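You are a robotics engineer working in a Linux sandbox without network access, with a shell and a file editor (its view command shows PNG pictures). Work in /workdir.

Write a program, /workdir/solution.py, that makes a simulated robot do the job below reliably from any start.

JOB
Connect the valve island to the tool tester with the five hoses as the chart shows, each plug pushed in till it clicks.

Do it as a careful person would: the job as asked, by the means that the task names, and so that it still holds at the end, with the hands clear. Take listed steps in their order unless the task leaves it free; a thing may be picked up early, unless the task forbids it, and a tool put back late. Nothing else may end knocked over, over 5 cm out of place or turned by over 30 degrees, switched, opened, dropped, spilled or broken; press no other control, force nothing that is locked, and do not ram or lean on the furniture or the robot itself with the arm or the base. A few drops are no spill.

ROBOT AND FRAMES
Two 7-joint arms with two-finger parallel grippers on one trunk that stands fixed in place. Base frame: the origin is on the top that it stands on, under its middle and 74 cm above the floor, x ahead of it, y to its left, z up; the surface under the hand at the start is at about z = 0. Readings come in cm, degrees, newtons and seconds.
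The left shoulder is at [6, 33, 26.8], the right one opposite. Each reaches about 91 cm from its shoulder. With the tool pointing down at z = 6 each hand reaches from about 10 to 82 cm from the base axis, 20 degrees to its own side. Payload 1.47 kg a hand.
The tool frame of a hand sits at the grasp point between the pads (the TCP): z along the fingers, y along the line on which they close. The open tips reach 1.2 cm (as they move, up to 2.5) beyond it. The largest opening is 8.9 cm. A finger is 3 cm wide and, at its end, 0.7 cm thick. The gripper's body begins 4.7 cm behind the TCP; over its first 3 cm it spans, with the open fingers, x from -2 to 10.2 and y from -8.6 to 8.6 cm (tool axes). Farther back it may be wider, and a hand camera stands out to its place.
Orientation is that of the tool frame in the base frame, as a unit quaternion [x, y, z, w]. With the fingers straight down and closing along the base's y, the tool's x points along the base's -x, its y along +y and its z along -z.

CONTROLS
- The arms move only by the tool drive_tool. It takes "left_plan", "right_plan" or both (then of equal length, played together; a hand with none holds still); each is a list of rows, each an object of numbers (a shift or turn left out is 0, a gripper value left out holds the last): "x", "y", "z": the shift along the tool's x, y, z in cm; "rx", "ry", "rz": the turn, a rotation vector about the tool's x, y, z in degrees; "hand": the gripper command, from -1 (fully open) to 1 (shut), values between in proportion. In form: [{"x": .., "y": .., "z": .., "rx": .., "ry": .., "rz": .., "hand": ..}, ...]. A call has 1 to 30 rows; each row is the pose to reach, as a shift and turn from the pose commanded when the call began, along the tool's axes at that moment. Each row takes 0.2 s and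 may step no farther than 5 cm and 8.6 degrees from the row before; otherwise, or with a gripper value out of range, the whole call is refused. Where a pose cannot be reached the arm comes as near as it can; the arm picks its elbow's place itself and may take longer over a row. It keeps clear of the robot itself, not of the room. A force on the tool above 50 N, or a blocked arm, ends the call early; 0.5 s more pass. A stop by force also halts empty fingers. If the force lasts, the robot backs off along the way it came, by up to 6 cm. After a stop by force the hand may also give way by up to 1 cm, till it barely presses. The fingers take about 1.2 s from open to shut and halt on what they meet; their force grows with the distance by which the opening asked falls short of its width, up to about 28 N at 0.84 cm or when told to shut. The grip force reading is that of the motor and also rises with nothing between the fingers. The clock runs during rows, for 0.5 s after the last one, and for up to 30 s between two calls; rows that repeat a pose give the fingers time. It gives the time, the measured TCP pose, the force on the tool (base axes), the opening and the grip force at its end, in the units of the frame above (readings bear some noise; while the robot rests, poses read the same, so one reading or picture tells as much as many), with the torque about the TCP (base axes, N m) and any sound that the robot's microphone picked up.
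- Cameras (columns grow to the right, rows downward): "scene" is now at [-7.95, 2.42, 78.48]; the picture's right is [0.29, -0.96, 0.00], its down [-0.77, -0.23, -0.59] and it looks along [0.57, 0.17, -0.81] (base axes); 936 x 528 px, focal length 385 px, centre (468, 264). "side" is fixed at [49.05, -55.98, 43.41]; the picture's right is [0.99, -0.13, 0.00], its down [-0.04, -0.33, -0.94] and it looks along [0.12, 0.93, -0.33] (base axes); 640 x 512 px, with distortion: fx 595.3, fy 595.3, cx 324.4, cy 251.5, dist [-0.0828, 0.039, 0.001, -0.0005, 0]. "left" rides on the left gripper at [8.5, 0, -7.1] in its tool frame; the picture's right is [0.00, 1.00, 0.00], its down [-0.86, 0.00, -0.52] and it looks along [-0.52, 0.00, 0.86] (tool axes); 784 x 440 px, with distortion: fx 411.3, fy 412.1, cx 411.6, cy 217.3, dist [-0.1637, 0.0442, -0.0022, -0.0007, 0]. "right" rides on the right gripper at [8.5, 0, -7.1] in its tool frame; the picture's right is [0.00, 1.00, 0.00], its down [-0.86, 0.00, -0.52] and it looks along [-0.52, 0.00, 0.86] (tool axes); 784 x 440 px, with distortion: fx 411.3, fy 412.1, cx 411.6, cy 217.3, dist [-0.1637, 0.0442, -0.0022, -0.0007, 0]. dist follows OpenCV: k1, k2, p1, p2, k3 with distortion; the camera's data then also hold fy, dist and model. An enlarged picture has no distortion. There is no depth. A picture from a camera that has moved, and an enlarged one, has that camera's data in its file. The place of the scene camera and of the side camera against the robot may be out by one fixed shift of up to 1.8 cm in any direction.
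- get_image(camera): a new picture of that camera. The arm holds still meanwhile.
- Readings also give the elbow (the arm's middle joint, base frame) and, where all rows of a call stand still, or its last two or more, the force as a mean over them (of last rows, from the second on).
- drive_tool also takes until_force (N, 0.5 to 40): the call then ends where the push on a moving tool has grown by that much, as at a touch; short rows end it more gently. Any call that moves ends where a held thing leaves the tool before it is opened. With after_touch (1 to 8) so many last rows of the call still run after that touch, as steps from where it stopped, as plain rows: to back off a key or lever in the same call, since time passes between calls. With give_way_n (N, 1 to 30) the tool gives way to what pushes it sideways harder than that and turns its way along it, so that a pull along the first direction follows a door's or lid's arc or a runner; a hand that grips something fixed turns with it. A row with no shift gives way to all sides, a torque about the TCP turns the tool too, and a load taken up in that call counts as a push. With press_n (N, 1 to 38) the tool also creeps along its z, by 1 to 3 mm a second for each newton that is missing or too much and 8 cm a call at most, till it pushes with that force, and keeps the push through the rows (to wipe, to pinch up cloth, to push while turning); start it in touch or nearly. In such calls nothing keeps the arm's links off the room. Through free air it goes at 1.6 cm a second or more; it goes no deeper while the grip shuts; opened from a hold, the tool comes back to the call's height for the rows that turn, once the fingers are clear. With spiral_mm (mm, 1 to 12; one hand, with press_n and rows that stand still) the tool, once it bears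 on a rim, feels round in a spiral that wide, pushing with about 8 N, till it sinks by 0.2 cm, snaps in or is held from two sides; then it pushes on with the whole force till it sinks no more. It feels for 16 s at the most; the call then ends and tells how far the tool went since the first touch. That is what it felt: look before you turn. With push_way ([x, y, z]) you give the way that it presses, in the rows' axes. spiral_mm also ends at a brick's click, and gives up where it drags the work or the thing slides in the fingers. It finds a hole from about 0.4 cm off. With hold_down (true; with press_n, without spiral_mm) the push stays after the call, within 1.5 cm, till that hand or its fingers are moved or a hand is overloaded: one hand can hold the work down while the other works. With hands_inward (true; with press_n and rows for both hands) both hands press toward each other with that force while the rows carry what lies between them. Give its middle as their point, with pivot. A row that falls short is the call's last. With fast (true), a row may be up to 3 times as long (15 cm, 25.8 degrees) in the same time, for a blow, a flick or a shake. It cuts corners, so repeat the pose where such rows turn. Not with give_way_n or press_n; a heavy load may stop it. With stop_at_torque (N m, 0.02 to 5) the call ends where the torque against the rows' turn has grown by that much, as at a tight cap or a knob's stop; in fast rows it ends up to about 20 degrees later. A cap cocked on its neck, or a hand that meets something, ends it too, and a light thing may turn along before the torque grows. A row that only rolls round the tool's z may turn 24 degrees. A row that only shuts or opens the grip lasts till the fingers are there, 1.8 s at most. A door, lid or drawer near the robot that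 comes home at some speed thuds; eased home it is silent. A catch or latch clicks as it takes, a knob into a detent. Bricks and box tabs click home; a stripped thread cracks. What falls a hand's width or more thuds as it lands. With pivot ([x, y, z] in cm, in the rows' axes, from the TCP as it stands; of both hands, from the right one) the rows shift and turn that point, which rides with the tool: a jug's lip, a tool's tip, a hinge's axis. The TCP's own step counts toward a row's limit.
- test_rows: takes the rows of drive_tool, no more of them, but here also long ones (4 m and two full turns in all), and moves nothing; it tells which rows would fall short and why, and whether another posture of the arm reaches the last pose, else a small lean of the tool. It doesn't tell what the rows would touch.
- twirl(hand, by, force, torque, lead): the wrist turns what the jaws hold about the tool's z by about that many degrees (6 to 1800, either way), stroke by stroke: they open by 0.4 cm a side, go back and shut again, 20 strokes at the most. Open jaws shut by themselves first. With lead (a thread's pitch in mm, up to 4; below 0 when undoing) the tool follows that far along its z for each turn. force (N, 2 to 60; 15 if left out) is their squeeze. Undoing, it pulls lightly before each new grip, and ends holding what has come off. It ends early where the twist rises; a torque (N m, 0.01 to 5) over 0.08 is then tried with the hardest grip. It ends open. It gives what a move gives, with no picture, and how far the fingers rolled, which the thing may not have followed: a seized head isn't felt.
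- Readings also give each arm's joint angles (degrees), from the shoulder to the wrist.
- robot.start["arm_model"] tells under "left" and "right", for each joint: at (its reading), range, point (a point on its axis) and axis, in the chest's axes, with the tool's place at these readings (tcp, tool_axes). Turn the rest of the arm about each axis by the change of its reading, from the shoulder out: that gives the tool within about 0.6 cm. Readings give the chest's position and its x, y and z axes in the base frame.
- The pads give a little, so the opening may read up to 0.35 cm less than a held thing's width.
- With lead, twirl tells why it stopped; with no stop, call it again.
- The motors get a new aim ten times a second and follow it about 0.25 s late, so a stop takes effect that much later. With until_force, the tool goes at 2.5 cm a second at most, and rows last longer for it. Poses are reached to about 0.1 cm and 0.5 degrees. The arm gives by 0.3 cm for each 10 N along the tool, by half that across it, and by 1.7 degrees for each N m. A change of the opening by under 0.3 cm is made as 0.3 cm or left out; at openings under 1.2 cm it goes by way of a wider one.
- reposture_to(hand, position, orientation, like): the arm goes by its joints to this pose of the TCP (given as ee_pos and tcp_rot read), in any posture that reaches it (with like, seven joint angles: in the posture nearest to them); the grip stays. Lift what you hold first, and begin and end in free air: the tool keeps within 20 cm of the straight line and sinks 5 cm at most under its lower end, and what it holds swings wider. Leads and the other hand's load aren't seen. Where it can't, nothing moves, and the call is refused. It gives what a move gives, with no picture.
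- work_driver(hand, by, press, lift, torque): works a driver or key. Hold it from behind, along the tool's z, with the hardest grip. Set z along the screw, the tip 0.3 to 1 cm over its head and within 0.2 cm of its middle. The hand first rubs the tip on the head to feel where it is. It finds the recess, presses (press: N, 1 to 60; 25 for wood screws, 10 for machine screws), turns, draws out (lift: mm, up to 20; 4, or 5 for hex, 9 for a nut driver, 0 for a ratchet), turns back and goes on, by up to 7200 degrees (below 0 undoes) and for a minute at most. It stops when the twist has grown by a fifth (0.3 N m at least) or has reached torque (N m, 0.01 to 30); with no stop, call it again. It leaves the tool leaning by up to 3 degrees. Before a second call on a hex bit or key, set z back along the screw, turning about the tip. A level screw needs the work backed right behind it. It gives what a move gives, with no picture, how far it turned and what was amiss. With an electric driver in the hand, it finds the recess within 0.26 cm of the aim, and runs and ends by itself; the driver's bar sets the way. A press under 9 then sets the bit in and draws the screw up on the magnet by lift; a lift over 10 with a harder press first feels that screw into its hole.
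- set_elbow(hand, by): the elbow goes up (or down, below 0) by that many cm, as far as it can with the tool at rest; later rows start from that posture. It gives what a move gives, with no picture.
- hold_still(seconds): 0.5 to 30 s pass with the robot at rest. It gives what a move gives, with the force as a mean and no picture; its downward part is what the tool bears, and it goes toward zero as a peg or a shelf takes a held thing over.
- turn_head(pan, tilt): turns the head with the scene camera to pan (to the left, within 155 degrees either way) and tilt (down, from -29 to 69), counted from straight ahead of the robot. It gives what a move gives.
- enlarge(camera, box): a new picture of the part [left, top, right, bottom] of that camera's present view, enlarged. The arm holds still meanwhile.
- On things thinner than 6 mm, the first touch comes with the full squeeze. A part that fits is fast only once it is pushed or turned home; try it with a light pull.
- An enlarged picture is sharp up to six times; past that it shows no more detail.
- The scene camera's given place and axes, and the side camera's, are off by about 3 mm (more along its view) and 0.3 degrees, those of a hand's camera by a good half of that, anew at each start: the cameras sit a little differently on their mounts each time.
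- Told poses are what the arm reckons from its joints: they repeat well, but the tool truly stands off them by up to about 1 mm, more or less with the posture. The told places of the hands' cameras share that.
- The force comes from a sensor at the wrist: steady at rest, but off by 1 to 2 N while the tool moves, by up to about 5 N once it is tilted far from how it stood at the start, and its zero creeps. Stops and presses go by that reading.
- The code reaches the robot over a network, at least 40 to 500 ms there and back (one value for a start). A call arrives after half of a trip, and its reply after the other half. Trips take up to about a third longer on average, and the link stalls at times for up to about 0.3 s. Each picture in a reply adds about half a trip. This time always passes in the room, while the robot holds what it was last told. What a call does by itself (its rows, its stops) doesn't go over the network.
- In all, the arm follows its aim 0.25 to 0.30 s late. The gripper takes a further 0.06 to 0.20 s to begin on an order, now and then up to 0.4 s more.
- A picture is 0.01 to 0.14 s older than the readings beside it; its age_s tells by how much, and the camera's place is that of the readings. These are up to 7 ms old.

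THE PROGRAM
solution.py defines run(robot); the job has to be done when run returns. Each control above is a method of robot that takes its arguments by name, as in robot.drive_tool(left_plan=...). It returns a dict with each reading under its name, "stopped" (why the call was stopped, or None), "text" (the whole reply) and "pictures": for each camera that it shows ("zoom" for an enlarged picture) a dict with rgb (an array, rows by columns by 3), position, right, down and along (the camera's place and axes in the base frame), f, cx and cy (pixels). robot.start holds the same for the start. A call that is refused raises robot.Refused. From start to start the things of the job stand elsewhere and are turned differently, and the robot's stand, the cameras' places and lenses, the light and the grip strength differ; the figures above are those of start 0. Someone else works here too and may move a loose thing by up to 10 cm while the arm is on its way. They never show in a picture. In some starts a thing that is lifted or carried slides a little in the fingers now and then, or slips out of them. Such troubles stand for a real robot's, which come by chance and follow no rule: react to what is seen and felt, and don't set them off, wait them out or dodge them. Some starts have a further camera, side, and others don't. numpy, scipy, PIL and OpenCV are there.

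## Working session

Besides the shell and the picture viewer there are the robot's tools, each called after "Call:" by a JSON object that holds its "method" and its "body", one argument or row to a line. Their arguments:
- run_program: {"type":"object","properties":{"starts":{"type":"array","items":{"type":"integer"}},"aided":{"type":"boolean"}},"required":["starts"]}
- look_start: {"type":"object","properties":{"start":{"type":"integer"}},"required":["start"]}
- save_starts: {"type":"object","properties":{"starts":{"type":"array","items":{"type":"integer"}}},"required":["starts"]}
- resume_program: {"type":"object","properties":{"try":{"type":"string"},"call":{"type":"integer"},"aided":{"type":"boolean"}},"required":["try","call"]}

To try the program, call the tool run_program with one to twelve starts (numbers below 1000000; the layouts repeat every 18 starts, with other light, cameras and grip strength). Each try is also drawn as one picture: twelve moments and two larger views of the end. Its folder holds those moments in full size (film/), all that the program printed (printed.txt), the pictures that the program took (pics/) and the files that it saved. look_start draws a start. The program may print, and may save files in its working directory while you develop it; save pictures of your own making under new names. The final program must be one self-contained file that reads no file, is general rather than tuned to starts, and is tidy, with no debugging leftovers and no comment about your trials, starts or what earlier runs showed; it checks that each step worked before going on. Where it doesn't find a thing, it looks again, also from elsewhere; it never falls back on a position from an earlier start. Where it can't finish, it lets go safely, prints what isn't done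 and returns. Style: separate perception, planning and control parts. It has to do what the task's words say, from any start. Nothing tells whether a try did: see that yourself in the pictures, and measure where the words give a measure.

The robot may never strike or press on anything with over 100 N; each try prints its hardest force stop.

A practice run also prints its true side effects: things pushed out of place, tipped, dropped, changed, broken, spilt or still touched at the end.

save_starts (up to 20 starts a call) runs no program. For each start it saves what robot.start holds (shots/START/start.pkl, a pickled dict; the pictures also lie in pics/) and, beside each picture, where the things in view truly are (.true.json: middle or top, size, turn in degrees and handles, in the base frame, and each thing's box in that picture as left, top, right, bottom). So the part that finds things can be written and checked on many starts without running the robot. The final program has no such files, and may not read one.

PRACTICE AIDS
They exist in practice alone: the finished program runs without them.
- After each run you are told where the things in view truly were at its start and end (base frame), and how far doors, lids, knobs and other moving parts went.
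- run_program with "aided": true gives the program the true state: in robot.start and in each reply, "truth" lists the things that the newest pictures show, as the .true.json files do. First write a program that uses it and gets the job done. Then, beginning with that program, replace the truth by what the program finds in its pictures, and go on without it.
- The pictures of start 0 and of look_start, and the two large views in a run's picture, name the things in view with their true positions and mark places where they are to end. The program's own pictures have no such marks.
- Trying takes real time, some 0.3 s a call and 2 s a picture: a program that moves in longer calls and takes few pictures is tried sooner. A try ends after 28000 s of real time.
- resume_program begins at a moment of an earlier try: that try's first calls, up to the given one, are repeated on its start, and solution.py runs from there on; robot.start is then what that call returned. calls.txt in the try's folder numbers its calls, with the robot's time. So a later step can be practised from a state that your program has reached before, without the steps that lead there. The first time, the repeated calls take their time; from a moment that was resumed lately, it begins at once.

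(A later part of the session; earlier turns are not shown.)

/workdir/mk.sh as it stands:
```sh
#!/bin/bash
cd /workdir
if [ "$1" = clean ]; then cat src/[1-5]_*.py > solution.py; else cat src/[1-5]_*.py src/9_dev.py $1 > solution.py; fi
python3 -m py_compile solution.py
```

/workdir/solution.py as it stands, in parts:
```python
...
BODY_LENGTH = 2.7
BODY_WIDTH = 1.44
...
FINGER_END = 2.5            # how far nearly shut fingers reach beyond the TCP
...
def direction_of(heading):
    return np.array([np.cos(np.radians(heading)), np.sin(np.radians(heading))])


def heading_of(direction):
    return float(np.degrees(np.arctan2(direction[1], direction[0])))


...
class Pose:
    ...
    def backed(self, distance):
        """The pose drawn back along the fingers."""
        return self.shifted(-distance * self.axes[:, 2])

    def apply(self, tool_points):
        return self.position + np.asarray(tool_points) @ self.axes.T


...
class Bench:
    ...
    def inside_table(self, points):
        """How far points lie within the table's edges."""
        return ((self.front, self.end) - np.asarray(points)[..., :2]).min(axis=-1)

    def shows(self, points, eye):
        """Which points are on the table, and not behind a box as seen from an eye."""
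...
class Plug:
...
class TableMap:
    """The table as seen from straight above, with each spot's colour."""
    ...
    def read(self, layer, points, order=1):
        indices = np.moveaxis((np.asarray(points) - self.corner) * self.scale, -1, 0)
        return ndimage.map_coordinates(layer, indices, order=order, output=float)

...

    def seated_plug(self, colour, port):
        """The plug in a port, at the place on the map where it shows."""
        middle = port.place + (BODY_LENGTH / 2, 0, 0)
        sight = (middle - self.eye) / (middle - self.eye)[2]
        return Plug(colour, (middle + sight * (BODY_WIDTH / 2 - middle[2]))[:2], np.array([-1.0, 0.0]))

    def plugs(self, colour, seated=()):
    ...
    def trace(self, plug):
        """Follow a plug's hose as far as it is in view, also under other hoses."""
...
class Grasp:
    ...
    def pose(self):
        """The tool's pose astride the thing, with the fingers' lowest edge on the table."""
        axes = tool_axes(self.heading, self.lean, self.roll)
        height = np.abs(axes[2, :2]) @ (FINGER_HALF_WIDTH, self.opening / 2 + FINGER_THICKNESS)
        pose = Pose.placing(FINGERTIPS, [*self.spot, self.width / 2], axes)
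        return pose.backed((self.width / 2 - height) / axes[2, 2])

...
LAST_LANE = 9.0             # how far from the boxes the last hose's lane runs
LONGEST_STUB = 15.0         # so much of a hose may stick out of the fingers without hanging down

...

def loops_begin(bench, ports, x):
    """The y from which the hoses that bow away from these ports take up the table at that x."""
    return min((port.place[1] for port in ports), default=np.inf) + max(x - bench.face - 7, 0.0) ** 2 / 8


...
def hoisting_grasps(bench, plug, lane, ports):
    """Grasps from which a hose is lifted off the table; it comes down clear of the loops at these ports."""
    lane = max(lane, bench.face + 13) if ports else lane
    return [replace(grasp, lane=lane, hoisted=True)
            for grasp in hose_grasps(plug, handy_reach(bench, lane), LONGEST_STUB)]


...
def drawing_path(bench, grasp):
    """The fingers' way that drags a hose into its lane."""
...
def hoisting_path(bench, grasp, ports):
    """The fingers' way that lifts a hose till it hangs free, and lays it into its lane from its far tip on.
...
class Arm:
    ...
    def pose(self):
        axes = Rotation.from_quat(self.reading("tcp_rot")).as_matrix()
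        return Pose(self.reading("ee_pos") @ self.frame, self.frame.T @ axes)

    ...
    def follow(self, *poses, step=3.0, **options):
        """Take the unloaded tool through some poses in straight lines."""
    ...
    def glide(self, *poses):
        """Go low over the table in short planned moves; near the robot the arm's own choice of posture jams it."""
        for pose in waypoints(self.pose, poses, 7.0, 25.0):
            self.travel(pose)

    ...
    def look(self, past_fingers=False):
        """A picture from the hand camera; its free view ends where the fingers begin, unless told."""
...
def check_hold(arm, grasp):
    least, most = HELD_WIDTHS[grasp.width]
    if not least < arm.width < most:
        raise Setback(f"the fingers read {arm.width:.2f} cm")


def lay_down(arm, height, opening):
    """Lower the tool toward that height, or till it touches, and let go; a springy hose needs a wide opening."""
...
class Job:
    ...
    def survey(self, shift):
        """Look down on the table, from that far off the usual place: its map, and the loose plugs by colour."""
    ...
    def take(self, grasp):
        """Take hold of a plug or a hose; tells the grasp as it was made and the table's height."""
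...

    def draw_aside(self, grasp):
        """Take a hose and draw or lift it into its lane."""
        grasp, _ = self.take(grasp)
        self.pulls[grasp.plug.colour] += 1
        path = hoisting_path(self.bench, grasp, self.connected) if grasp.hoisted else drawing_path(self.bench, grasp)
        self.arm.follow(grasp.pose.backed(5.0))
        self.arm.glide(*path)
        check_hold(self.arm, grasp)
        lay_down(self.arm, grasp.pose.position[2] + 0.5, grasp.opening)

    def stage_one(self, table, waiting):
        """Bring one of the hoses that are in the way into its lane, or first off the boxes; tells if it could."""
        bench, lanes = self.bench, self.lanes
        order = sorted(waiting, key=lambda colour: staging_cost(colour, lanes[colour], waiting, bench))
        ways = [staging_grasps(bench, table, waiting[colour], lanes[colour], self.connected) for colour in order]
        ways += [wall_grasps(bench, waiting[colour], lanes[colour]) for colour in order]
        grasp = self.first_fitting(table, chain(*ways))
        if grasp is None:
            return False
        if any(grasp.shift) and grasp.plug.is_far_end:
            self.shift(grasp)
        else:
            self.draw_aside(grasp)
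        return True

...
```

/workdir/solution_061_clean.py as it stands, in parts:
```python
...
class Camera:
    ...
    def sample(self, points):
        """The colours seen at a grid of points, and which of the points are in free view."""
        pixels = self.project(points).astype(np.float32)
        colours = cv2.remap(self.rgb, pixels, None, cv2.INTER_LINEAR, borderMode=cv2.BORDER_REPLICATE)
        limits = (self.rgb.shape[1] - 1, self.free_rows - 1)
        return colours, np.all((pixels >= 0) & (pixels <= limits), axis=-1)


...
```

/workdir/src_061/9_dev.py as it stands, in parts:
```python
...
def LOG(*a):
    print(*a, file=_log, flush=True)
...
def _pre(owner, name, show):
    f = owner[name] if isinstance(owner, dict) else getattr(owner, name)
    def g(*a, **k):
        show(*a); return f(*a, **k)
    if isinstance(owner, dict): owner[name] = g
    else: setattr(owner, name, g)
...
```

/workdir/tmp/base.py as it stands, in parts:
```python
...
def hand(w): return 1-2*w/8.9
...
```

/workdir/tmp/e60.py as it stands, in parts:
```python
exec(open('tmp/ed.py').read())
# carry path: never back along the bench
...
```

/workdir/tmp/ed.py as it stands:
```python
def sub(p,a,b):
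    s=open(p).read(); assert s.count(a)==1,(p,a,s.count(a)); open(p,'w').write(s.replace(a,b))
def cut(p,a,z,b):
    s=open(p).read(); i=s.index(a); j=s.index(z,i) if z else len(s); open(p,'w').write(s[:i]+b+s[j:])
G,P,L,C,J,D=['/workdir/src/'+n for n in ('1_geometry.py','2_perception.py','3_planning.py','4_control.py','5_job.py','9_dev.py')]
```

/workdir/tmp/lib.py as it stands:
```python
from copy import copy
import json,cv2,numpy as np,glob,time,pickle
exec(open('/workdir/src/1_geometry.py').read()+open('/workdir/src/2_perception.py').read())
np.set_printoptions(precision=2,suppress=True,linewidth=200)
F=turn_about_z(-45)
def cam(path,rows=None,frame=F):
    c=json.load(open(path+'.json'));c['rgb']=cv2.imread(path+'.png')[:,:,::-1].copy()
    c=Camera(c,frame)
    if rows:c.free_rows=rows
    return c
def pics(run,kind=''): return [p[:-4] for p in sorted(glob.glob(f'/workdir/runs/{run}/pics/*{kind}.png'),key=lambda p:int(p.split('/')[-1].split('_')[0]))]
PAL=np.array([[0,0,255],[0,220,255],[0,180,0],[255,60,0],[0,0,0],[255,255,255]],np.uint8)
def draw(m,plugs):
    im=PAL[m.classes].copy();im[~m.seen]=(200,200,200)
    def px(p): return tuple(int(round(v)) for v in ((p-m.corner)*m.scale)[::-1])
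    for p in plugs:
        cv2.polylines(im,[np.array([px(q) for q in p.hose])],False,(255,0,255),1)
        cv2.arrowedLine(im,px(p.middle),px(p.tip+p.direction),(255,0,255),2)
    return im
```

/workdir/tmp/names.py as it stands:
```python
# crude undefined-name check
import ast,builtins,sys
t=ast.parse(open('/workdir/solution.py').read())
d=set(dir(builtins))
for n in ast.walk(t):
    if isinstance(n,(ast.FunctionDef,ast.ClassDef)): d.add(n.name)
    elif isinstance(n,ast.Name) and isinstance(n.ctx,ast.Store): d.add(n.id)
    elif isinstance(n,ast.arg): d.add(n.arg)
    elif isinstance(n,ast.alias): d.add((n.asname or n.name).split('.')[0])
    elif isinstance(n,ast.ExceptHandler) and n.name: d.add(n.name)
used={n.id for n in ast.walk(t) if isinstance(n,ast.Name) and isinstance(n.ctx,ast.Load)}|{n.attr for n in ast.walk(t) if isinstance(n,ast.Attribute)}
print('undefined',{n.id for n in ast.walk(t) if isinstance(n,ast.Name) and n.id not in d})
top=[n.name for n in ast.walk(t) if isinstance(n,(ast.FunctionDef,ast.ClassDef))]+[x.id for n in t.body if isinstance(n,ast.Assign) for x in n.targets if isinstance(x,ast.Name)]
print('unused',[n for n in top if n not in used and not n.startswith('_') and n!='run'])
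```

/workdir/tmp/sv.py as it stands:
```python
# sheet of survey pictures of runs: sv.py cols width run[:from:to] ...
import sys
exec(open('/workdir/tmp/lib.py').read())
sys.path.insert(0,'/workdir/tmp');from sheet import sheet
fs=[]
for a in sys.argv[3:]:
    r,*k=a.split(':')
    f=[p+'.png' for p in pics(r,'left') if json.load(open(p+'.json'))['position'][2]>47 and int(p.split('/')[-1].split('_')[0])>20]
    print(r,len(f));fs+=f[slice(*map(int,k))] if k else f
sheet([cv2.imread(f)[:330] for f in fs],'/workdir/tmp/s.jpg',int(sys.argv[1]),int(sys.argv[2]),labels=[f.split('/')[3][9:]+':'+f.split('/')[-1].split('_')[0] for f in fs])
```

```bash
cd /workdir && cat runs/0[45]*/log.txt 2>/dev/null | grep "HOIST" | awk '{for(i=1;i<=NF;i++) if($i ~ /^h-?[0-9]+$/) print (substr($i,2)+0>0?"pos":"neg")}' | sort | uniq -c
for d in runs/05[0-8]*; do n=$(grep -c HOIST $d/log.txt 2>/dev/null); [ -n "$n" ] && echo -n "${d#runs/}:$n "; done; echo
python3 - <<'EOF'
exec(open('tmp/ed.py').read())
sub(P,'''    def seated_plug(self, colour, port):
        """The plug in a port, at the place on the map where it shows."""
        middle = port.place + (BODY_LENGTH / 2, 0, 0)
        sight = (middle - self.eye) / (middle - self.eye)[2]
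        return Plug(colour, (middle + sight * (BODY_WIDTH / 2 - middle[2]))[:2], np.array([-1.0, 0.0]))
''','''    def shown_at(self, point):
        """The place on the map where a point above the table shows."""
        sight = (point - self.eye) / (point - self.eye)[2]
        return (point + sight * (BODY_WIDTH / 2 - point[2]))[:2]

    def seated_plug(self, colour, port):
        """The plug in a port, at the place on the map where it shows."""
        return Plug(colour, self.shown_at(port.place + (BODY_LENGTH / 2, 0, 0)), np.array([-1.0, 0.0]))

    def held_hose(self, colour, hand):
        """Points along a held hose, from the fingers on toward the camera's side."""
        held = Plug(colour, self.shown_at(hand.apply([0.0, 0.0, FINGER_END])), -hand.axes[:2, 0])
        self.trace(held)
        return held.hose
''')
sub(L,'''def loops_begin(bench, ports, x):''','''def heads_over_edge(bench, hose):
    """Whether a hose, going on as its last points in view do, would soon leave the table."""
    if len(hose) < 10:
        return False
    return bench.inside_table(hose[-1] + 18.0 * direction_of(heading_of(hose[-1] - hose[-10]))) < 0


def loops_begin(bench, ports, x):''')
sub(L,'''    lane = max(lane, bench.face + 13) if ports else lane
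''','''    lane = max(lane, bench.face + MIDDLE_LANE) if ports else lane
''')
sub(L,'''LONGEST_STUB = 15.0 ''','''MIDDLE_LANE = 13.0          # and one that is well clear of both the loops and the table's edge
LONGEST_STUB = 15.0 ''')
cut(J,'    def draw_aside(self, grasp):','    def stage_one(','''    def hoist(self, grasp):
        """Lift a held hose into its lane; where it slews toward the table's edge, lift it again, to farther in."""
        arm, bench = self.arm, self.bench
        path = hoisting_path(bench, grasp, self.connected)
        arm.glide(*path)
        for _ in range(2):
            table = TableMap(arm.look(), bench, arm.pose.position[:2] - (12, 8), (24, 20), 10)
            if not heads_over_edge(bench, table.held_hose(grasp.plug.colour, arm.pose)):
                break
            way_up = path[:0:-1]
            path = hoisting_path(bench, replace(grasp, lane=min(grasp.lane, bench.face + MIDDLE_LANE)), self.connected)
            arm.glide(*way_up[1:], *path[1:])

    def draw_aside(self, grasp):
        """Take a hose and draw or lift it into its lane."""
        grasp, _ = self.take(grasp)
        self.pulls[grasp.plug.colour] += 1
        self.arm.follow(grasp.pose.backed(5.0))
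        if grasp.hoisted:
            self.hoist(grasp)
        else:
            self.arm.glide(*drawing_path(self.bench, grasp))
        check_hold(self.arm, grasp)
        lay_down(self.arm, grasp.pose.position[2] + 0.5, grasp.opening)

''')
EOF
cat > tmp/x_hoist.py <<'EOF'

# hoist test: log the verdicts, end at the first connect
_hoe = heads_over_edge
def heads_over_edge(bench, hose):
    r = _hoe(bench, hose)
    if len(hose) >= 10:
        h = heading_of(hose[-1] - hose[-10])
        LOG('## HOE', r, len(hose), hose[0], hose[-1], 'h%.0f' % h, 'margin %.1f' % bench.inside_table(hose[-1] + 18.0 * direction_of(h)))
    else:
        LOG('## HOE short', len(hose), hose[0])
    return r
class _Stop(BaseException): pass
def _stop(j, *a):
    j.survey((0, 0, 0)); raise _Stop()
_pre(Job, 'connect', _stop)
_run2 = run
def run(robot):
    try: _run2(robot)
    except _Stop: print('staged')
EOF
./mk.sh tmp/x_hoist.py && python3 -c "import ast;ast.parse(open('solution.py').read())" && tail -25 solution.py | head -5
```

```text
      1 neg
     57 pos
050_start118492:1 050_start304041:1 050_start331989:4 050_start392387:0 050_start407347:1 050_start447511:1 050_start576175:1 050_start604911:1 050_start653229:2 050_start769916:2 050_start834963:2 050_start922664:2 051_start209022:0 051_start290963:0 051_start305262:2 051_start308294:2 051_start319802:0 051_start486773:2 051_start564907:1 051_start610417:2 051_start664779:1 051_start669496:0 051_start669558:1 051_start986752:2 052_start334514:0 052_start622670:0 052_start82321:0 052_start874019:0 054_start203258:1 054_start468288:2 054_start574111:2 054_start652723:1 055_start203258:1 055_start468288:1 055_start574111:3 055_start652723:1 056_start203258:4 056_start324269:1 056_start652723:1 056_start956849:2 057_start109308:1 057_start324269:2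 057_start652723:1 057_start657484:0 058_start652723:1 058_start657484:0 
        import traceback; LOG(traceback.format_exc()); print('CRASH', traceback.format_exc()[-150:])
_wrap(globals(), 'table_edges', lambda r, *a: LOG('   edges', r))
_pre(Job, 'shift', lambda j, g: LOG('## shift', np.array(g.shift), g.turn))
_wrap(Job, 'inspect', lambda r, *a: LOG('## gaps', [round(float(v), 2) for v in r.values()]))
_pre(Job, 'reseat', lambda j, p, g: LOG('## reseat', j.bench.ports.index(p), g))
```

Call:
{"method": "run_program", "body": {
  "starts": [207388,331989,653229,769916,305262,486773,986752,468288]
}}

```text
start 207388: the program ran to its end; ended at 346 s after 230 calls; force stops 0; side effects: none; picture: runs/069_start207388/film.png
truly, at the start (base frame, cm): blue hose middle [53.3, 23.1, 0.4]; blue hose plug middle [37.4, 6.9, 0.7], turned 139.0 degrees; blue hose plug middle [69.5, 39.0, 0.7], turned 140.0 degrees; green hose middle [50.8, 34.6, 0.4]; green hose plug middle [33.5, 19.7, 0.7], turned -49.0 degrees; green hose plug middle [68.1, 49.4, 0.7], turned 131.0 degrees; red hose middle [67.8, 22.2, 0.4]; red hose plug middle [51.5, 6.2, 0.7], turned 134.0 degrees; red hose plug middle [84.2, 38.1, 0.7], turned 134.0 degrees; yellow hose middle [53.2, 22.9, 0.6]; yellow hose plug middle [42.0, 3.0, 0.7], turned 148.0 degrees; yellow hose plug middle [64.4, 42.9, 0.7], turned 149.0 degrees; black hose middle [62.0, 26.0, 0.4]; black hose plug middle [45.0, 10.8, 0.8], turned 155.0 degrees; black hose plug middle [76.4, 43.5, 0.7], turned 145.0 degrees; air line chart middle [33.4, 50.7, 16.8], turned 41.0 degrees
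truly, at the end (base frame, cm): blue hose middle [22.2, 3.5, 0.6]; blue hose plug middle [24.5, -14.0, 0.8], turned 64.0 degrees; blue hose plug middle [36.6, 18.8, 0.7], turned -58.0 degrees; green hose middle [32.5, 18.6, 1.0]; green hose plug middle [17.5, 1.3, 1.4], turned -46.0 degrees; green hose plug middle [49.2, 34.0, 0.7], turned -52.0 degrees; red hose middle [32.7, -10.4, 0.4]; red hose plug middle [15.8, -25.8, 0.7], turned -54.0 degrees; red hose plug middle [48.6, 6.2, 0.7], turned -45.0 degrees; yellow hose middle [27.7, -4.5, 0.4]; yellow hose plug middle [13.0, -21.8, 0.7], turned 125.0 degrees; yellow hose plug middle [39.4, 15.1, 0.7], turned 151.0 degrees; black hose middle [29.2, -12.0, 0.7]; black hose plug middle [11.8, -26.6, 0.7], turned -62.0 degrees; black hose plug middle [41.8, 6.8, 0.7], turned -28.0 degrees
staged

start 331989: the program ran to its end; ended at 331 s after 219 calls; force stops 0; side effects: none; picture: runs/069_start331989/film.png
truly, at the start (base frame, cm): blue hose middle [58.4, 29.3, 0.4]; blue hose plug middle [42.3, 13.0, 0.7], turned 136.0 degrees; blue hose plug middle [74.6, 45.4, 0.7], turned 135.0 degrees; green hose middle [50.2, 34.3, 0.4]; green hose plug middle [32.7, 19.9, 0.7], turned -60.0 degrees; green hose plug middle [63.6, 52.4, 0.7], turned -28.0 degrees; red hose middle [55.3, 19.3, 0.5]; red hose plug middle [36.8, 5.9, 0.7], turned 129.0 degrees; red hose plug middle [74.4, 31.7, 0.7], turned 122.0 degrees; yellow hose middle [47.8, 28.2, 0.4]; yellow hose plug middle [29.9, 14.0, 0.7], turned -51.0 degrees; yellow hose plug middle [65.8, 42.4, 0.7], turned -55.0 degrees; black hose middle [56.5, 18.0, 0.4]; black hose plug middle [42.6, -0.2, 0.7], turned -42.0 degrees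; black hose plug middle [69.6, 36.8, 0.7], turned 145.0 degrees; air line chart middle [37.3, 54.9, 16.8], turned 45.0 degrees
truly, at the end (base frame, cm): blue hose middle [27.0, -3.0, 0.4]; blue hose plug middle [10.4, -18.7, 0.7], turned -48.0 degrees; blue hose plug middle [43.4, 13.0, 0.7], turned -47.0 degrees; green hose middle [36.6, 21.9, 0.8]; green hose plug middle [20.8, 5.4, 0.7], turned -45.0 degrees; green hose plug middle [52.6, 38.3, 0.7], turned -42.0 degrees; red hose middle [29.1, -5.1, 0.5]; red hose plug middle [12.6, -21.0, 0.8], turned -61.0 degrees; red hose plug middle [46.0, 10.3, 0.7], turned -44.0 degrees; yellow hose middle [23.1, 0.3, 0.4]; yellow hose plug middle [9.2, -17.8, 0.7], turned 132.0 degrees; yellow hose plug middle [33.5, 20.5, 0.7], turned 158.0 degrees; black hose middle [37.0, -3.1, 0.4]; black hose plug middle [20.5, -18.9, 0.7], turned -47.0 degrees; black hose plug middle [52.6, 13.5, 0.7], turned -40.0 degrees
staged

start 653229: the program ran to its end; ended at 245 s after 176 calls; force stops 0; side effects: none; picture: runs/069_start653229/film.png
truly, at the start (base frame, cm): blue hose middle [55.1, 19.1, 0.4]; blue hose plug middle [41.5, 0.8, 0.7], turned -40.0 degrees; blue hose plug middle [65.5, 39.0, 0.7], turned -19.0 degrees; green hose middle [51.0, 36.8, 0.4]; green hose plug middle [37.0, 19.1, 0.7], turned 148.0 degrees; green hose plug middle [66.9, 53.0, 0.7], turned 136.0 degrees; red hose middle [57.7, 11.5, 0.4]; red hose plug middle [41.5, -4.7, 0.7], turned 135.0 degrees; red hose plug middle [73.9, 27.5, 0.7], turned 135.0 degrees; yellow hose middle [44.7, 25.6, 0.5]; yellow hose plug middle [33.2, 5.8, 0.7], turned -33.0 degrees; yellow hose plug middle [56.8, 45.0,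 0.8], turned -14.0 degrees; black hose middle [59.6, 27.5, 0.5]; black hose plug middle [41.8, 13.2, 0.7], turned 133.0 degrees; black hose plug middle [78.2, 40.6, 0.7], turned 125.0 degrees; air line chart middle [30.8, 53.6, 16.8], turned 58.0 degrees
truly, at the end (base frame, cm): blue hose middle [28.4, -4.5, 0.5]; blue hose plug middle [13.6, -21.9, 0.8], turned -103.0 degrees; blue hose plug middle [44.9, 11.1, 0.8], turned -6.0 degrees; green hose middle [29.6, 13.1, 0.5]; green hose plug middle [14.0, -3.6, 0.8], turned -72.0 degrees; green hose plug middle [46.8, 28.0, 0.8], turned -35.0 degrees; red hose middle [32.4, -8.8, 0.4]; red hose plug middle [14.7, -23.3, 0.7], turned 127.0 degrees; red hose plug middle [49.3, 6.5, 0.7], turned -46.0 degrees; yellow hose middle [23.8, 2.0, 0.5]; yellow hose plug middle [10.7, -16.8, 0.8], turned -77.0 degrees; yellow hose plug middle [38.8, 19.0, 0.7], turned -37.0 degrees; black hose middle [25.8, -2.3, 0.5]; black hose plug middle [11.1, -19.8, 0.8], turned -97.0 degrees; black hose plug middle [42.7, 12.8, 0.8], turned -36.0 degrees
staged

start 769916: the program ran to its end; ended at 168 s after 113 calls; force stops 0; side effects: none; picture: runs/069_start769916/film.png
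truly, at the start (base frame, cm): blue hose middle [40.0, 24.6, 0.4]; blue hose plug middle [24.0, 8.3, 0.7], turned 135.0 degrees; blue hose plug middle [56.1, 40.8, 0.7], turned 135.0 degrees; green hose middle [42.2, 20.0, 0.4]; green hose plug middle [26.8, 3.1, 0.7], turned -43.0 degrees; green hose plug middle [57.7, 36.7, 0.7], turned 137.0 degrees; red hose middle [63.8, 17.6, 0.4]; red hose plug middle [47.7, 1.5, 0.7], turned 135.0 degrees; red hose plug middle [80.1, 33.7, 0.7], turned 135.0 degrees; yellow hose middle [51.6, 16.2, 0.6]; yellow hose plug middle [35.2, 0.4, 0.7], turned 132.0 degrees; yellow hose plug middle [66.1, 33.5, 0.7], turned 134.0 degrees; black hose middle [57.5, 20.5, 0.5]; black hose plug middle [43.2, 2.7, 0.7], turned -40.0 degrees; black hose plug middle [73.6, 36.7, 0.7], turned -49.0 degrees; air line chart middle [31.6, 49.0, 16.8], turned 45.0 degrees
truly, at the end (base frame, cm): blue hose middle [34.5, 18.1, 0.4]; blue hose plug middle [17.3, 3.0, 0.7], turned 21.0 degrees; blue hose plug middle [50.3, 34.5, 0.7], turned -41.0 degrees; green hose middle [20.5, -3.6, 0.5]; green hose plug middle [6.7, -21.9, 0.8], turned -62.0 degrees; green hose plug middle [36.0, 13.0, 0.8], turned -26.0 degrees; red hose middle [29.0, -9.2, 0.9]; red hose plug middle [13.9, -26.5, 0.8], turned -42.0 degrees; red hose plug middle [46.1, 5.9, 0.7], turned -52.0 degrees; yellow hose middle [24.4, -4.5, 0.5]; yellow hose plug middle [9.0, -21.3, 0.7], turned -44.0 degrees; yellow hose plug middle [40.2, 12.1, 0.8], turned -28.0 degrees; black hose middle [37.3, 6.6, 0.5]; black hose plug middle [27.7, -13.4, 0.7], turned -17.0 degrees; black hose plug middle [52.5, 23.2, 0.7], turned -49.0 degrees
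staged

start 305262: the program ran to its end; ended at 246 s after 179 calls; force stops 0; side effects: none; picture: runs/069_start305262/film.png
truly, at the start (base frame, cm): blue hose middle [48.4, 36.0, 0.4]; blue hose plug middle [32.3, 19.8, 0.7], turned 134.0 degrees; blue hose plug middle [65.0, 51.7, 0.7], turned 130.0 degrees; green hose middle [46.1, 23.0, 0.4]; green hose plug middle [33.9, 3.7, 0.7], turned 148.0 degrees; green hose plug middle [60.5, 40.8, 0.7], turned 135.0 degrees; red hose middle [64.4, 19.7, 0.4]; red hose plug middle [47.7, 4.1, 0.7], turned 133.0 degrees; red hose plug middle [81.3, 35.1, 0.7], turned 133.0 degrees; yellow hose middle [55.3, 23.1, 0.5]; yellow hose plug middle [42.5, 4.1, 0.7], turned 143.0 degrees; yellow hose plug middle [66.7, 42.8, 0.7], turned 151.0 degrees; black hose middle [60.4, 28.0, 0.4]; black hose plug middle [41.9, 14.6, 0.7], turned -55.0 degrees; black hose plug middle [77.8, 42.6, 0.7], turned -47.0 degrees; air line chart middle [30.6, 54.4, 16.8], turned 62.0 degrees
truly, at the end (base frame, cm): blue hose middle [40.0, 25.8, 0.4]; blue hose plug middle [24.4, 9.1, 0.7], turned -45.0 degrees; blue hose plug middle [55.7, 42.4, 0.7], turned 140.0 degrees; green hose middle [24.3, -0.1, 0.5]; green hose plug middle [8.3, -16.5, 0.8], turned -97.0 degrees; green hose plug middle [40.7, 15.9, 0.8], turned 1.0 degrees; red hose middle [32.8, -9.1, 0.4]; red hose plug middle [15.2, -23.7, 0.7], turned 129.0 degrees; red hose plug middle [49.6, 6.2, 0.7], turned -44.0 degrees; yellow hose middle [28.3, -4.5, 0.5]; yellow hose plug middle [14.1, -22.3, 0.8], turned -62.0 degrees; yellow hose plug middle [44.8, 11.0, 0.8], turned -34.0 degrees; black hose middle [26.4, -2.8, 0.5]; black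 hose plug middle [11.5, -20.1, 0.9], turned -69.0 degrees; black hose plug middle [43.7, 12.0, 0.8], turned -42.0 degrees
staged

start 486773: the program ran to its end; ended at 309 s after 181 calls; force stops 0; side effects: none; picture: runs/069_start486773/film.png
truly, at the start (base frame, cm): blue hose middle [47.4, 25.3, 0.6]; blue hose plug middle [35.0, 6.1, 0.7], turned 141.0 degrees; blue hose plug middle [57.1, 45.9, 0.8], turned 134.0 degrees; green hose middle [52.9, 38.0, 0.4]; green hose plug middle [38.8, 20.1, 0.7], turned -39.0 degrees; green hose plug middle [67.2, 55.8, 0.7], turned -37.0 degrees; red hose middle [59.1, 19.6, 0.4]; red hose plug middle [42.8, 3.5, 0.7], turned 134.0 degrees; red hose plug middle [75.5, 35.4, 0.7], turned 134.0 degrees; yellow hose middle [49.5, 28.4, 0.4]; yellow hose plug middle [33.4, 12.2, 0.7], turned -42.0 degrees; yellow hose plug middle [65.8, 44.3, 0.7], turned -43.0 degrees; black hose middle [62.8, 27.8, 0.4]; black hose plug middle [46.6, 11.6, 0.7], turned -45.0 degrees; black hose plug middle [79.2, 43.7, 0.7], turned 135.0 degrees; air line chart middle [34.2, 57.8, 16.8], turned 29.0 degrees
truly, at the end (base frame, cm): blue hose middle [25.7, -1.9, 0.5]; blue hose plug middle [11.2, -19.6, 0.8], turned -52.0 degrees; blue hose plug middle [42.0, 14.0, 0.7], turned -49.0 degrees; green hose middle [37.4, 22.7, 0.4]; green hose plug middle [21.6, 6.2, 0.7], turned -42.0 degrees; green hose plug middle [53.6, 38.9, 0.7], turned 136.0 degrees; red hose middle [32.2, -8.8, 0.4]; red hose plug middle [14.6, -23.4, 0.7], turned 126.0 degrees; red hose plug middle [48.6, 7.0, 0.7], turned -43.0 degrees; yellow hose middle [22.9, 1.2, 0.5]; yellow hose plug middle [10.1, -17.7, 0.8], turned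 -39.0 degrees; yellow hose plug middle [38.4, 17.7, 0.7], turned -46.0 degrees; black hose middle [29.7, -5.7, 0.4]; black hose plug middle [12.5, -20.8, 0.7], turned -49.0 degrees; black hose plug middle [45.9, 10.3, 0.7], turned -42.0 degrees
staged

start 986752: the program ran to its end; ended at 321 s after 200 calls; force stops 0; side effects: none; picture: runs/069_start986752/film.png
truly, at the start (base frame, cm): blue hose middle [53.3, 23.1, 0.4]; blue hose plug middle [37.4, 6.9, 0.7], turned 139.0 degrees; blue hose plug middle [69.5, 39.0, 0.7], turned 140.0 degrees; green hose middle [50.8, 34.6, 0.4]; green hose plug middle [33.5, 19.7, 0.7], turned -49.0 degrees; green hose plug middle [68.1, 49.4, 0.7], turned 131.0 degrees; red hose middle [67.8, 22.2, 0.4]; red hose plug middle [51.5, 6.2, 0.7], turned 134.0 degrees; red hose plug middle [84.2, 38.1, 0.7], turned 134.0 degrees; yellow hose middle [53.2, 22.9, 0.6]; yellow hose plug middle [42.0, 3.0, 0.7], turned 148.0 degrees; yellow hose plug middle [64.4, 42.9, 0.7], turned 149.0 degrees; black hose middle [62.0, 26.0, 0.4]; black hose plug middle [45.0, 10.8, 0.8], turned 155.0 degrees; black hose plug middle [76.4, 43.5, 0.7], turned 145.0 degrees; air line chart middle [33.4, 50.7, 16.8], turned 41.0 degrees
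truly, at the end (base frame, cm): blue hose middle [24.0, 0.3, 0.6]; blue hose plug middle [12.9, -19.5, 0.8], turned 146.0 degrees; blue hose plug middle [39.2, 16.9, 0.8], turned 59.0 degrees; green hose middle [33.5, 18.7, 0.5]; green hose plug middle [18.1, 1.8, 0.8], turned -62.0 degrees; green hose plug middle [51.1, 33.0, 0.8], turned -47.0 degrees; red hose middle [32.5, -8.6, 0.4]; red hose plug middle [15.0, -23.3, 0.7], turned 129.0 degrees; red hose plug middle [49.2, 6.9, 0.7], turned -48.0 degrees; yellow hose middle [29.4, -5.5, 0.5]; yellow hose plug middle [13.7, -22.2, 0.8], turned -53.0 degrees; yellow hose plug middle [46.4, 9.7, 0.8], turned -40.0 degrees; black hose middle [26.9, -2.6, 0.4]; black hose plug middle [11.0, -19.0, 0.9], turned -83.0 degrees; black hose plug middle [42.5, 14.2, 0.8], turned -37.0 degrees
staged

start 468288: the program ran to its end; ended at 199 s after 145 calls; force stops 0; side effects: none; picture: runs/069_start468288/film.png
truly, at the start (base frame, cm): blue hose middle [48.4, 36.0, 0.4]; blue hose plug middle [32.3, 19.8, 0.7], turned 134.0 degrees; blue hose plug middle [65.0, 51.7, 0.7], turned 130.0 degrees; green hose middle [46.1, 23.0, 0.4]; green hose plug middle [33.9, 3.7, 0.7], turned 148.0 degrees; green hose plug middle [60.5, 40.8, 0.7], turned 135.0 degrees; red hose middle [64.4, 19.7, 0.4]; red hose plug middle [47.7, 4.1, 0.7], turned 133.0 degrees; red hose plug middle [81.3, 35.1, 0.7], turned 133.0 degrees; yellow hose middle [55.3, 23.1, 0.5]; yellow hose plug middle [42.5, 4.1, 0.7], turned 143.0 degrees; yellow hose plug middle [66.7, 42.8, 0.7], turned 151.0 degrees; black hose middle [60.4, 28.0, 0.4]; black hose plug middle [41.9, 14.6, 0.7], turned -55.0 degrees; black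 hose plug middle [77.8, 42.6, 0.7], turned -47.0 degrees; air line chart middle [30.6, 54.4, 16.8], turned 62.0 degrees
truly, at the end (base frame, cm): blue hose middle [39.8, 25.8, 0.4]; blue hose plug middle [24.3, 9.1, 0.7], turned 126.0 degrees; blue hose plug middle [55.6, 42.3, 0.7], turned -44.0 degrees; green hose middle [24.2, -0.2, 0.5]; green hose plug middle [9.7, -17.9, 0.8], turned -63.0 degrees; green hose plug middle [39.4, 16.8, 0.8], turned -15.0 degrees; red hose middle [32.6, -9.1, 0.4]; red hose plug middle [15.0, -23.7, 0.7], turned -49.0 degrees; red hose plug middle [49.3, 6.3, 0.7], turned -44.0 degrees; yellow hose middle [28.1, -4.5, 0.4]; yellow hose plug middle [13.9, -22.4, 0.8], turned -104.0 degrees; yellow hose plug middle [44.6, 10.9, 0.8], turned 19.0 degrees; black hose middle [27.0, -3.1, 0.7]; black hose plug middle [10.8, -19.2, 0.7], turned 135.0 degrees; black hose plug middle [43.4, 12.9, 0.7], turned 132.0 degrees
staged
```

```bash
cd /workdir; for d in runs/069*; do echo "== $d"; grep -E "HOIST|HOE|SETBACK|Trace|Error|REFUSED" $d/log.txt | cut -c1-140; done
```

```text
== runs/069_start207388
## take yellow [26.52 36.15] r6.6 h102  HOIST
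## HOE True 28 [24.04  1.5 ] [28.59 11.11] h53 margin -4.4
101 REFUSED reposture_to travel<glide<hoist it found no way there; nothing moved
103 REFUSED reposture_to travel<glide<hoist it found no way there; nothing moved
## HOE False 25 [21.25  1.48] [20.04 10.99] h100 margin 18.0
## take green [13.42 45.99] r13.1 h76  HOIST
## HOE False 25 [10.53 22.47] [10.42 32.04] h95 margin 26.3
== runs/069_start305262
## take green [19.77 33.75] r9.9 h107  HOIST
## HOE False 24 [17.57  4.61] [17.77 13.8 ] h86 margin 16.2
## take yellow [25.45 43.39] r13.1 h108  HOIST
## HOE False 24 [24.4   3.06] [24.04 12.25] h92 margin 11.9
== runs/069_start331989
## take red [22.41 34.21] r6.7 h83  HOIST
## HOE False 24 [24.32  1.67] [24.19 10.87] h90 margin 11.1
## take yellow [12.04 36.64] r8.3 h83  HOIST
## HOE False 24 [17.49  4.71] [16.22 13.82] h100 margin 22.0
== runs/069_start468288
## take yellow [25.43 43.4 ] r13.1 h107  HOIST
## HOE False 24 [24.41  3.  ] [23.99 12.19] h94 margin 12.3
== runs/069_start486773
## take blue [19.16 38.88] r12.2 h105  HOIST
## HOE False 24 [20.8   2.28] [20.4  11.47] h93 margin 15.5
## take yellow [14.81 36.67] r6.7 h92  HOIST
## HOE False 24 [17.34  5.33] [16.91 14.52] h92 margin 18.8
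== runs/069_start653229
## take yellow [16.17 38.51] r13.9 h114  HOIST
## HOE False 24 [17.38  5.28] [16.37 14.42] h97 margin 21.0
## take black [20.39 48.92] r12.2 h92  HOIST
## HOE False 24 [20.74  2.23] [20.66 11.42] h93 margin 15.3
== runs/069_start769916
== runs/069_start986752
## take yellow [26.85 35.88] r6.6 h102  HOIST
## HOE False 24 [24.22  1.66] [24.08 10.86] h90 margin 11.2
## take black [22.46 46.67] r11.4 h97  HOIST
## HOE False 23 [20.82  1.7 ] [20.55 10.49] h92 margin 15.2
```

```bash
cd /workdir && L=runs/069_start207388/log.txt; n=$(grep -n "HOE True" $L | cut -d: -f1); sed -n "$((n-16)),$((n+34))p" $L | cut -c1-170; grep -E "^##|SETBACK" $L | cut -c1-100 | tail -14; python3 tmp/sv.py 3 520 069_start207388
```

```text
66 109.3 travel<glide<hoist p [25.65 41.19 44.15] h95 F [ 0.28  0.   -0.9 ] w 0.53 q [92, 39, -107, 75, 41, 112, 48]
67 110.5 travel<glide<hoist p [24.44 46.56 44.14] h93 F [-0.    0.14 -0.8 ] w 0.53 q [83, 39, -105, 73, 41, 112, 41]
68 111.7 travel<glide<hoist p [23.36 51.94 44.18] h91 F [-0.35  0.21 -0.6 ] w 0.53 q [73, 38, -101, 69, 41, 112, 34]
69 113.0 travel<glide<hoist p [23.36 46.75 42.49] h91 F [ 0.07  0.21 -0.7 ] w 0.53 q [88, 41, -109, 80, 41, 110, 36]
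70 114.2 travel<glide<hoist p [23.49 41.59 40.73] h91 F [-0.07 -0.07 -0.4 ] w 0.53 q [100, 44, -114, 88, 41, 107, 39]
71 115.6 travel<glide<hoist p [23.53 36.43 38.93] h91 F [ 0.07  0.35 -0.6 ] w 0.53 q [119, 36, -114, 96, 33, 99, 51]
72 116.7 travel<glide<hoist p [23.55 31.27 37.23] h91 F [ 0.21  0.49 -0.2 ] w 0.53 q [128, 38, -116, 101, 33, 96, 57]
73 117.9 travel<glide<hoist p [23.65 27.26 33.8 ] h91 F [-0.07  0.21 -0.6 ] w 0.53 q [140, 35, -116, 107, 31, 89, 64]
74 119.0 travel<glide<hoist p [23.75 23.21 30.44] h91 F [-0.14  0.42 -0.5 ] w 0.53 q [145, 36, -113, 112, 33, 84, 69]
75 120.2 travel<glide<hoist p [23.79 19.18 27.06] h91 F [ 0.14  0.28 -0.3 ] w 0.53 q [153, 29, -110, 116, 28, 76, 78]
76 121.4 travel<glide<hoist p [23.86 15.05 23.65] h91 F [ 0.21  0.21 -0.2 ] w 0.53 q [154, 28, -104, 119, 28, 70, 84]
77 122.7 travel<glide<hoist p [23.91 11.06 18.29] h91 F [ 0.14  0.14 -0.6 ] w 0.53 q [149, 22, -89, 122, 26, 60, 92]
78 124.3 travel<glide<hoist p [24.03  6.98 12.9 ] h91 F [ 0.42  0.57 -0.3 ] w 0.53 q [127, 16, -59, 123, 19, 49, 102]
79 126.0 travel<glide<hoist p [24.06  2.93  7.53] h91 F [ 0.28  0.42 -0.1 ] w 0.53 q [97, 19, -23, 121, 11, 41, 112]
80 127.0 travel<glide<hoist p [24.07  2.94  7.52] h91 F [0.21 0.49 0.  ] w 0.53 q [97, 19, -23, 121, 11, 41, 112]
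81 get_image look<hoist<draw_aside<stage_one
## HOE True 28 [24.04  1.5 ] [28.59 11.11] h53 margin -4.4
82 128.6 travel<glide<hoist p [24.07  2.94  7.53] h91 F [0.14 0.42 0.1 ] w 0.53 q [97, 19, -23, 121, 11, 41, 112]
83 130.3 travel<glide<hoist p [24.01  6.96 12.9 ] h91 F [ 0.14  0.28 -0.7 ] w 0.53 q [127, 17, -59, 122, 19, 50, 102]
84 131.8 travel<glide<hoist p [23.89 11.09 18.27] h91 F [-0.07 -0.07 -0.9 ] w 0.53 q [149, 22, -89, 122, 26, 60, 92]
85 133.1 travel<glide<hoist p [23.89 15.14 23.66] h91 F [-0.14  0.42 -0.5 ] w 0.53 q [154, 27, -103, 119, 28, 70, 84]
86 134.2 travel<glide<hoist p [23.82 19.1  27.02] h91 F [ 0.07 -0.49 -0.5 ] w 0.53 q [153, 29, -110, 116, 28, 76, 79]
87 135.3 travel<glide<hoist p [23.78 23.13 30.44] h91 F [-0.21  0.21 -0.5 ] w 0.53 q [145, 36, -113, 112, 32, 84, 69]
88 136.4 travel<glide<hoist p [23.66 27.24 33.84] h91 F [-0.07 -0.07 -0.6 ] w 0.53 q [140, 34, -116, 107, 30, 89, 65]
89 137.6 travel<glide<hoist p [23.59 31.17 37.19] h91 F [-0.14  0.28 -0.5 ] w 0.53 q [128, 38, -116, 100, 33, 97, 57]
90 138.8 travel<glide<hoist p [23.6  36.44 39.01] h91 F [-0.    0.42 -0.6 ] w 0.53 q [119, 36, -114, 95, 32, 99, 51]
91 140.2 travel<glide<hoist p [23.49 41.58 40.7 ] h91 F [-0.    0.14 -1.1 ] w 0.53 q [101, 43, -114, 88, 41, 107, 40]
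92 141.3 travel<glide<hoist p [23.43 46.76 42.47] h91 F [-0.14 -0.14 -0.6 ] w 0.53 q [88, 40, -109, 80, 41, 109, 36]
93 142.6 travel<glide<hoist p [23.37 51.88 44.24] h91 F [ 0.07 -0.07 -0.2 ] w 0.53 q [73, 38, -100, 69, 41, 112, 34]
94 143.7 travel<glide<hoist p [19.86 53.92 44.17] h92 F [-0.07  0.49 -0.2 ] w 0.53 q [75, 38, -106, 74, 40, 112, 29]
95 144.9 travel<glide<hoist p [19.92 48.78 42.42] h92 F [ 0.14  0.14 -0.5 ] w 0.53 q [90, 41, -114, 85, 40, 109, 31]
96 146.1 travel<glide<hoist p [20.01 43.74 40.69] h92 F [-0.14  0.28 -0.8 ] w 0.53 q [102, 44, -119, 93, 39, 107, 35]
97 147.5 travel<glide<hoist p [20.15 38.56 38.93] h92 F [-0.07  0.49 -0.3 ] w 0.53 q [122, 38, -121, 101, 32, 99, 46]
98 148.7 travel<glide<hoist p [20.22 33.52 37.19] h92 F [-0.14  0.28 -0.5 ] w 0.53 q [132, 40, -124, 106, 32, 97, 52]
99 150.0 travel<glide<hoist p [20.43 28.19 32.65] h92 F [-0.35  0.35 -0.5 ] w 0.53 q [147, 38, -123, 115, 31, 88, 62]
100 151.2 travel<glide<hoist p [20.6  22.9  28.16] h92 F [-0.35  0.35 -0.6 ] w 0.53 q [154, 39, -119, 121, 33, 82, 69]
101 REFUSED reposture_to travel<glide<hoist it found no way there; nothing moved
102 152.8 follow<travel<glide p [20.68 17.66 23.66] h92 F [ 0.21  0.21 -0.5 ] w 0.53 q [155, 42, -112, 125, 39, 77, 73]
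103 REFUSED reposture_to travel<glide<hoist it found no way there; nothing moved
104 154.5 follow<travel<glide p [20.9  13.6  18.27] h92 F [ 0.21 -0.21  0.  ] w 0.53 q [155, 42, -102, 127, 44, 70, 76]
105 156.1 travel<glide<hoist p [20.97  9.73 12.88] h92 F [-0.    0.28 -0.7 ] w 0.53 q [150, 15, -82, 131, 20, 48, 100]
106 158.1 travel<glide<hoist p [21.15  5.81  7.48] h92 F [ 0.07  0.49 -0.7 ] w 0.53 q [105, 13, -32, 130, 11, 38, 111]
107 159.7 travel<glide<hoist p [21.27  2.96  7.54] h92 F [ 0.07  0.21 -0.6 ] w 0.53 q [77, 13, -1, 127, 0, 38, 122]
108 get_image look<hoist<draw_aside<stage_one
## HOE False 25 [21.25  1.48] [20.04 10.99] h100 margin 18.0
109 162.6 nudge<lay_down<draw_aside p [21.22  2.96  2.94] h92 F [-0.49  0.21 -0.4 ] w 0.53 q 
110 164.0 nudge<grip<lay_down p [21.23  2.96  2.96] h92 F [-0.44  0.21 -0.07] w 1.71 q 
111 165.2 nudge<lay_down<draw_aside p [21.25  2.93  4.14] h92 F [-0.21  0.07 -0.1 ] w 1.71 q 
112 166.6 nudge<grip<lay_down p [21.26  2.93  4.12] h92 F [-0.23  0.07 -0.16] w 4.23 q 
113 168.1 follow<rise<survey p [21.23  2.96 14.06] h92 F [-0.    0.42 -0.7 ] w 2.44 q [76, 6, 0, 124, 0, 48, 123]
114 172.8 travel<survey<handle_next p [22.68 55.3  41.54] h-0 F [-0.21  0.07 -0.5 ] w 2.44 q [79, 41, -109, 85, 50, 102, -65]
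## mount [0.   0.14 0.15]
## take red [31.58 50.72] r12.2 h98  
## take yellow [26.52 36.15] r6.6 h102  HOIST
## HOE True 28 [24.04  1.5 ] [28.59 11.11] h53 margin -4.4
## HOE False 25 [21.25  1.48] [20.04 10.99] h100 margin 18.0
## take yellow [18.4  21.35] r25.8 h81  
## take black [19.22 56.91] r21.1 h86  
## take blue [19.88 45.43] r17.0 h100  
## shift [ 7.08 -3.  ] 0.0
## take green [12.47 65.78] r20.2 h78 roll6 
## take green [13.42 45.99] r13.1 h76  HOIST
## HOE False 25 [10.53 22.47] [10.42 32.04] h95 margin 26.3
069_start207388 9
```

View /workdir/tmp/s.jpg

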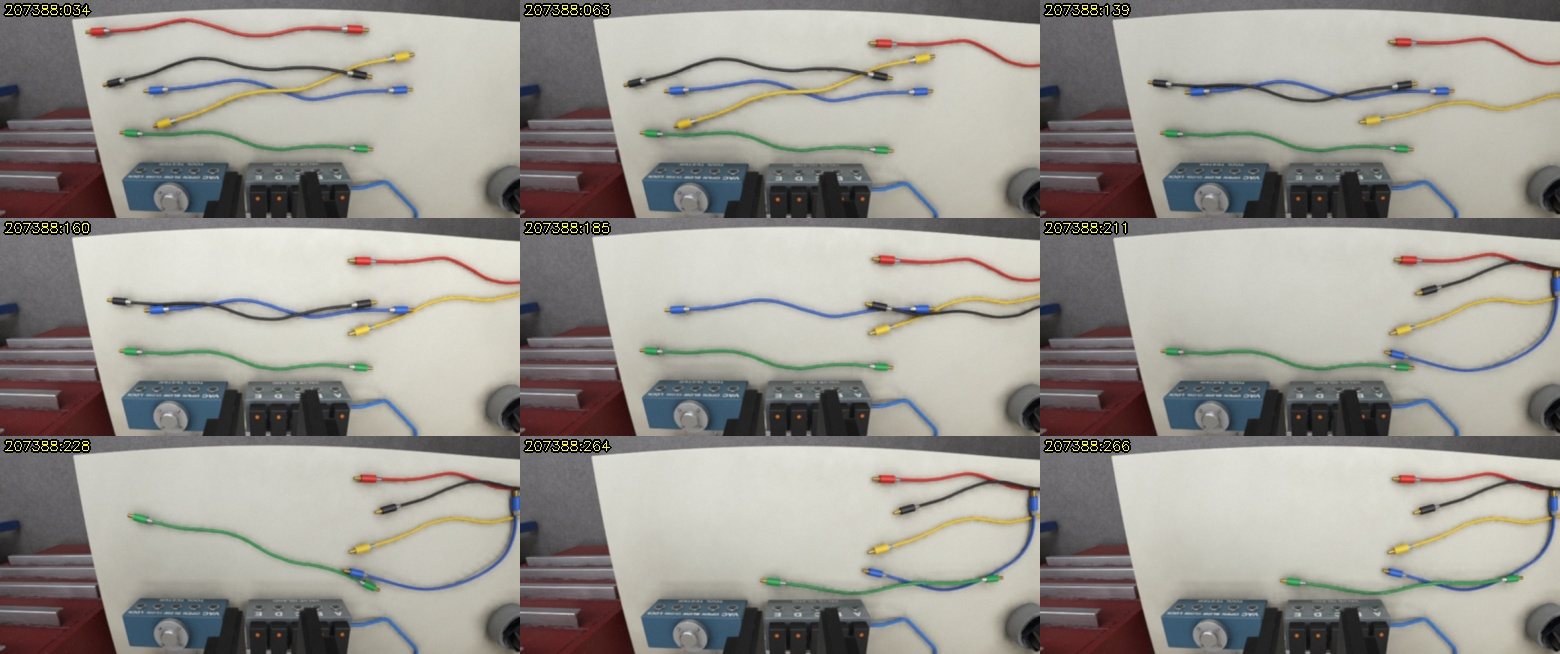

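```bash
cd /workdir && ./mk.sh clean; python3 tmp/names.py; awk 'length>120' solution.py | wc -l; diff solution_061_clean.py solution.py; cp solution.py solution_070_clean.py; rm -rf src_070; cp -r src src_070; python3 - <<'EOF'
import random,glob,re
used={int(re.search(r'start(\d+)',d).group(1)) for d in glob.glob('runs/*start*')}
used|={int(d.split('/')[-1]) for d in glob.glob('shots/*') if d.split('/')[-1].isdigit()}
random.seed()
ls=random.sample(range(18),18)
out=[]
for l in ls+random.sample(range(18),6):
    while True:
        s=random.randrange(1000,55000)*18+l
        if s not in used: break
    out.append(s)
print(out[:11]); print(out[11:23])
EOF
```

```text
undefined set()
unused []
0
625a626,630
>     def shown_at(self, point):
>         """The place on the map where a point above the table shows."""
>         sight = (point - self.eye) / (point - self.eye)[2]
>         return (point + sight * (BODY_WIDTH / 2 - point[2]))[:2]
> 
628,630c633,639
<         middle = port.place + (BODY_LENGTH / 2, 0, 0)
<         sight = (middle - self.eye) / (middle - self.eye)[2]
<         return Plug(colour, (middle + sight * (BODY_WIDTH / 2 - middle[2]))[:2], np.array([-1.0, 0.0]))
---
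>         return Plug(colour, self.shown_at(port.place + (BODY_LENGTH / 2, 0, 0)), np.array([-1.0, 0.0]))
> 
>     def held_hose(self, colour, hand):
>         """Points along a held hose, from the fingers on toward the camera's side."""
>         held = Plug(colour, self.shown_at(hand.apply([0.0, 0.0, FINGER_END])), -hand.axes[:2, 0])
>         self.trace(held)
>         return held.hose
917a927
> MIDDLE_LANE = 13.0          # and one that is well clear of both the loops and the table's edge
985a996,1002
> def heads_over_edge(bench, hose):
>     """Whether a hose, going on as its last points in view do, would soon leave the table."""
>     if len(hose) < 10:
>         return False
>     return bench.inside_table(hose[-1] + 18.0 * direction_of(heading_of(hose[-1] - hose[-10]))) < 0
> 
> 
1041c1058
<     lane = max(lane, bench.face + 13) if ports else lane
---
>     lane = max(lane, bench.face + MIDDLE_LANE) if ports else lane
1666a1684,1696
>     def hoist(self, grasp):
>         """Lift a held hose into its lane; where it slews toward the table's edge, lift it again, to farther in."""
>         arm, bench = self.arm, self.bench
>         path = hoisting_path(bench, grasp, self.connected)
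>         arm.glide(*path)
>         for _ in range(2):
>             table = TableMap(arm.look(), bench, arm.pose.position[:2] - (12, 8), (24, 20), 10)
>             if not heads_over_edge(bench, table.held_hose(grasp.plug.colour, arm.pose)):
>                 break
>             way_up = path[:0:-1]
>             path = hoisting_path(bench, replace(grasp, lane=min(grasp.lane, bench.face + MIDDLE_LANE)), self.connected)
>             arm.glide(*way_up[1:], *path[1:])
> 
1671d1700
<         path = hoisting_path(self.bench, grasp, self.connected) if grasp.hoisted else drawing_path(self.bench, grasp)
1673c1702,1705
<         self.arm.glide(*path)
---
>         if grasp.hoisted:
>             self.hoist(grasp)
>         else:
>             self.arm.glide(*drawing_path(self.bench, grasp))
[563239, 174834, 166982, 702796, 616091, 866571, 368203, 673094, 776457, 340318, 847717]
[824799, 914794, 679481, 736283, 159452, 520026, 684282, 664053, 94002, 398901, 869642, 228456]
```

```bash
cd /workdir && python3 - <<'EOF'
exec(open('tmp/ed.py').read())
sub(J,'way_up = path[:0:-1]','way_up = path[-2:0:-1]')
sub(J,'arm.glide(*way_up[1:], *path[1:])','arm.glide(*way_up, *path[1:])')
EOF
./mk.sh clean; python3 tmp/names.py; awk 'length>120' solution.py | wc -l; python3 -m py_compile solution.py; grep -n "LOG\|open(\|truth" solution.py | head; cp solution.py solution_070_clean.py; rm -rf src_070; cp -r src src_070; md5sum solution.py
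```

```text
undefined set()
unused []
0
8deed10559676eecc82d724b39019b33  solution.py
```

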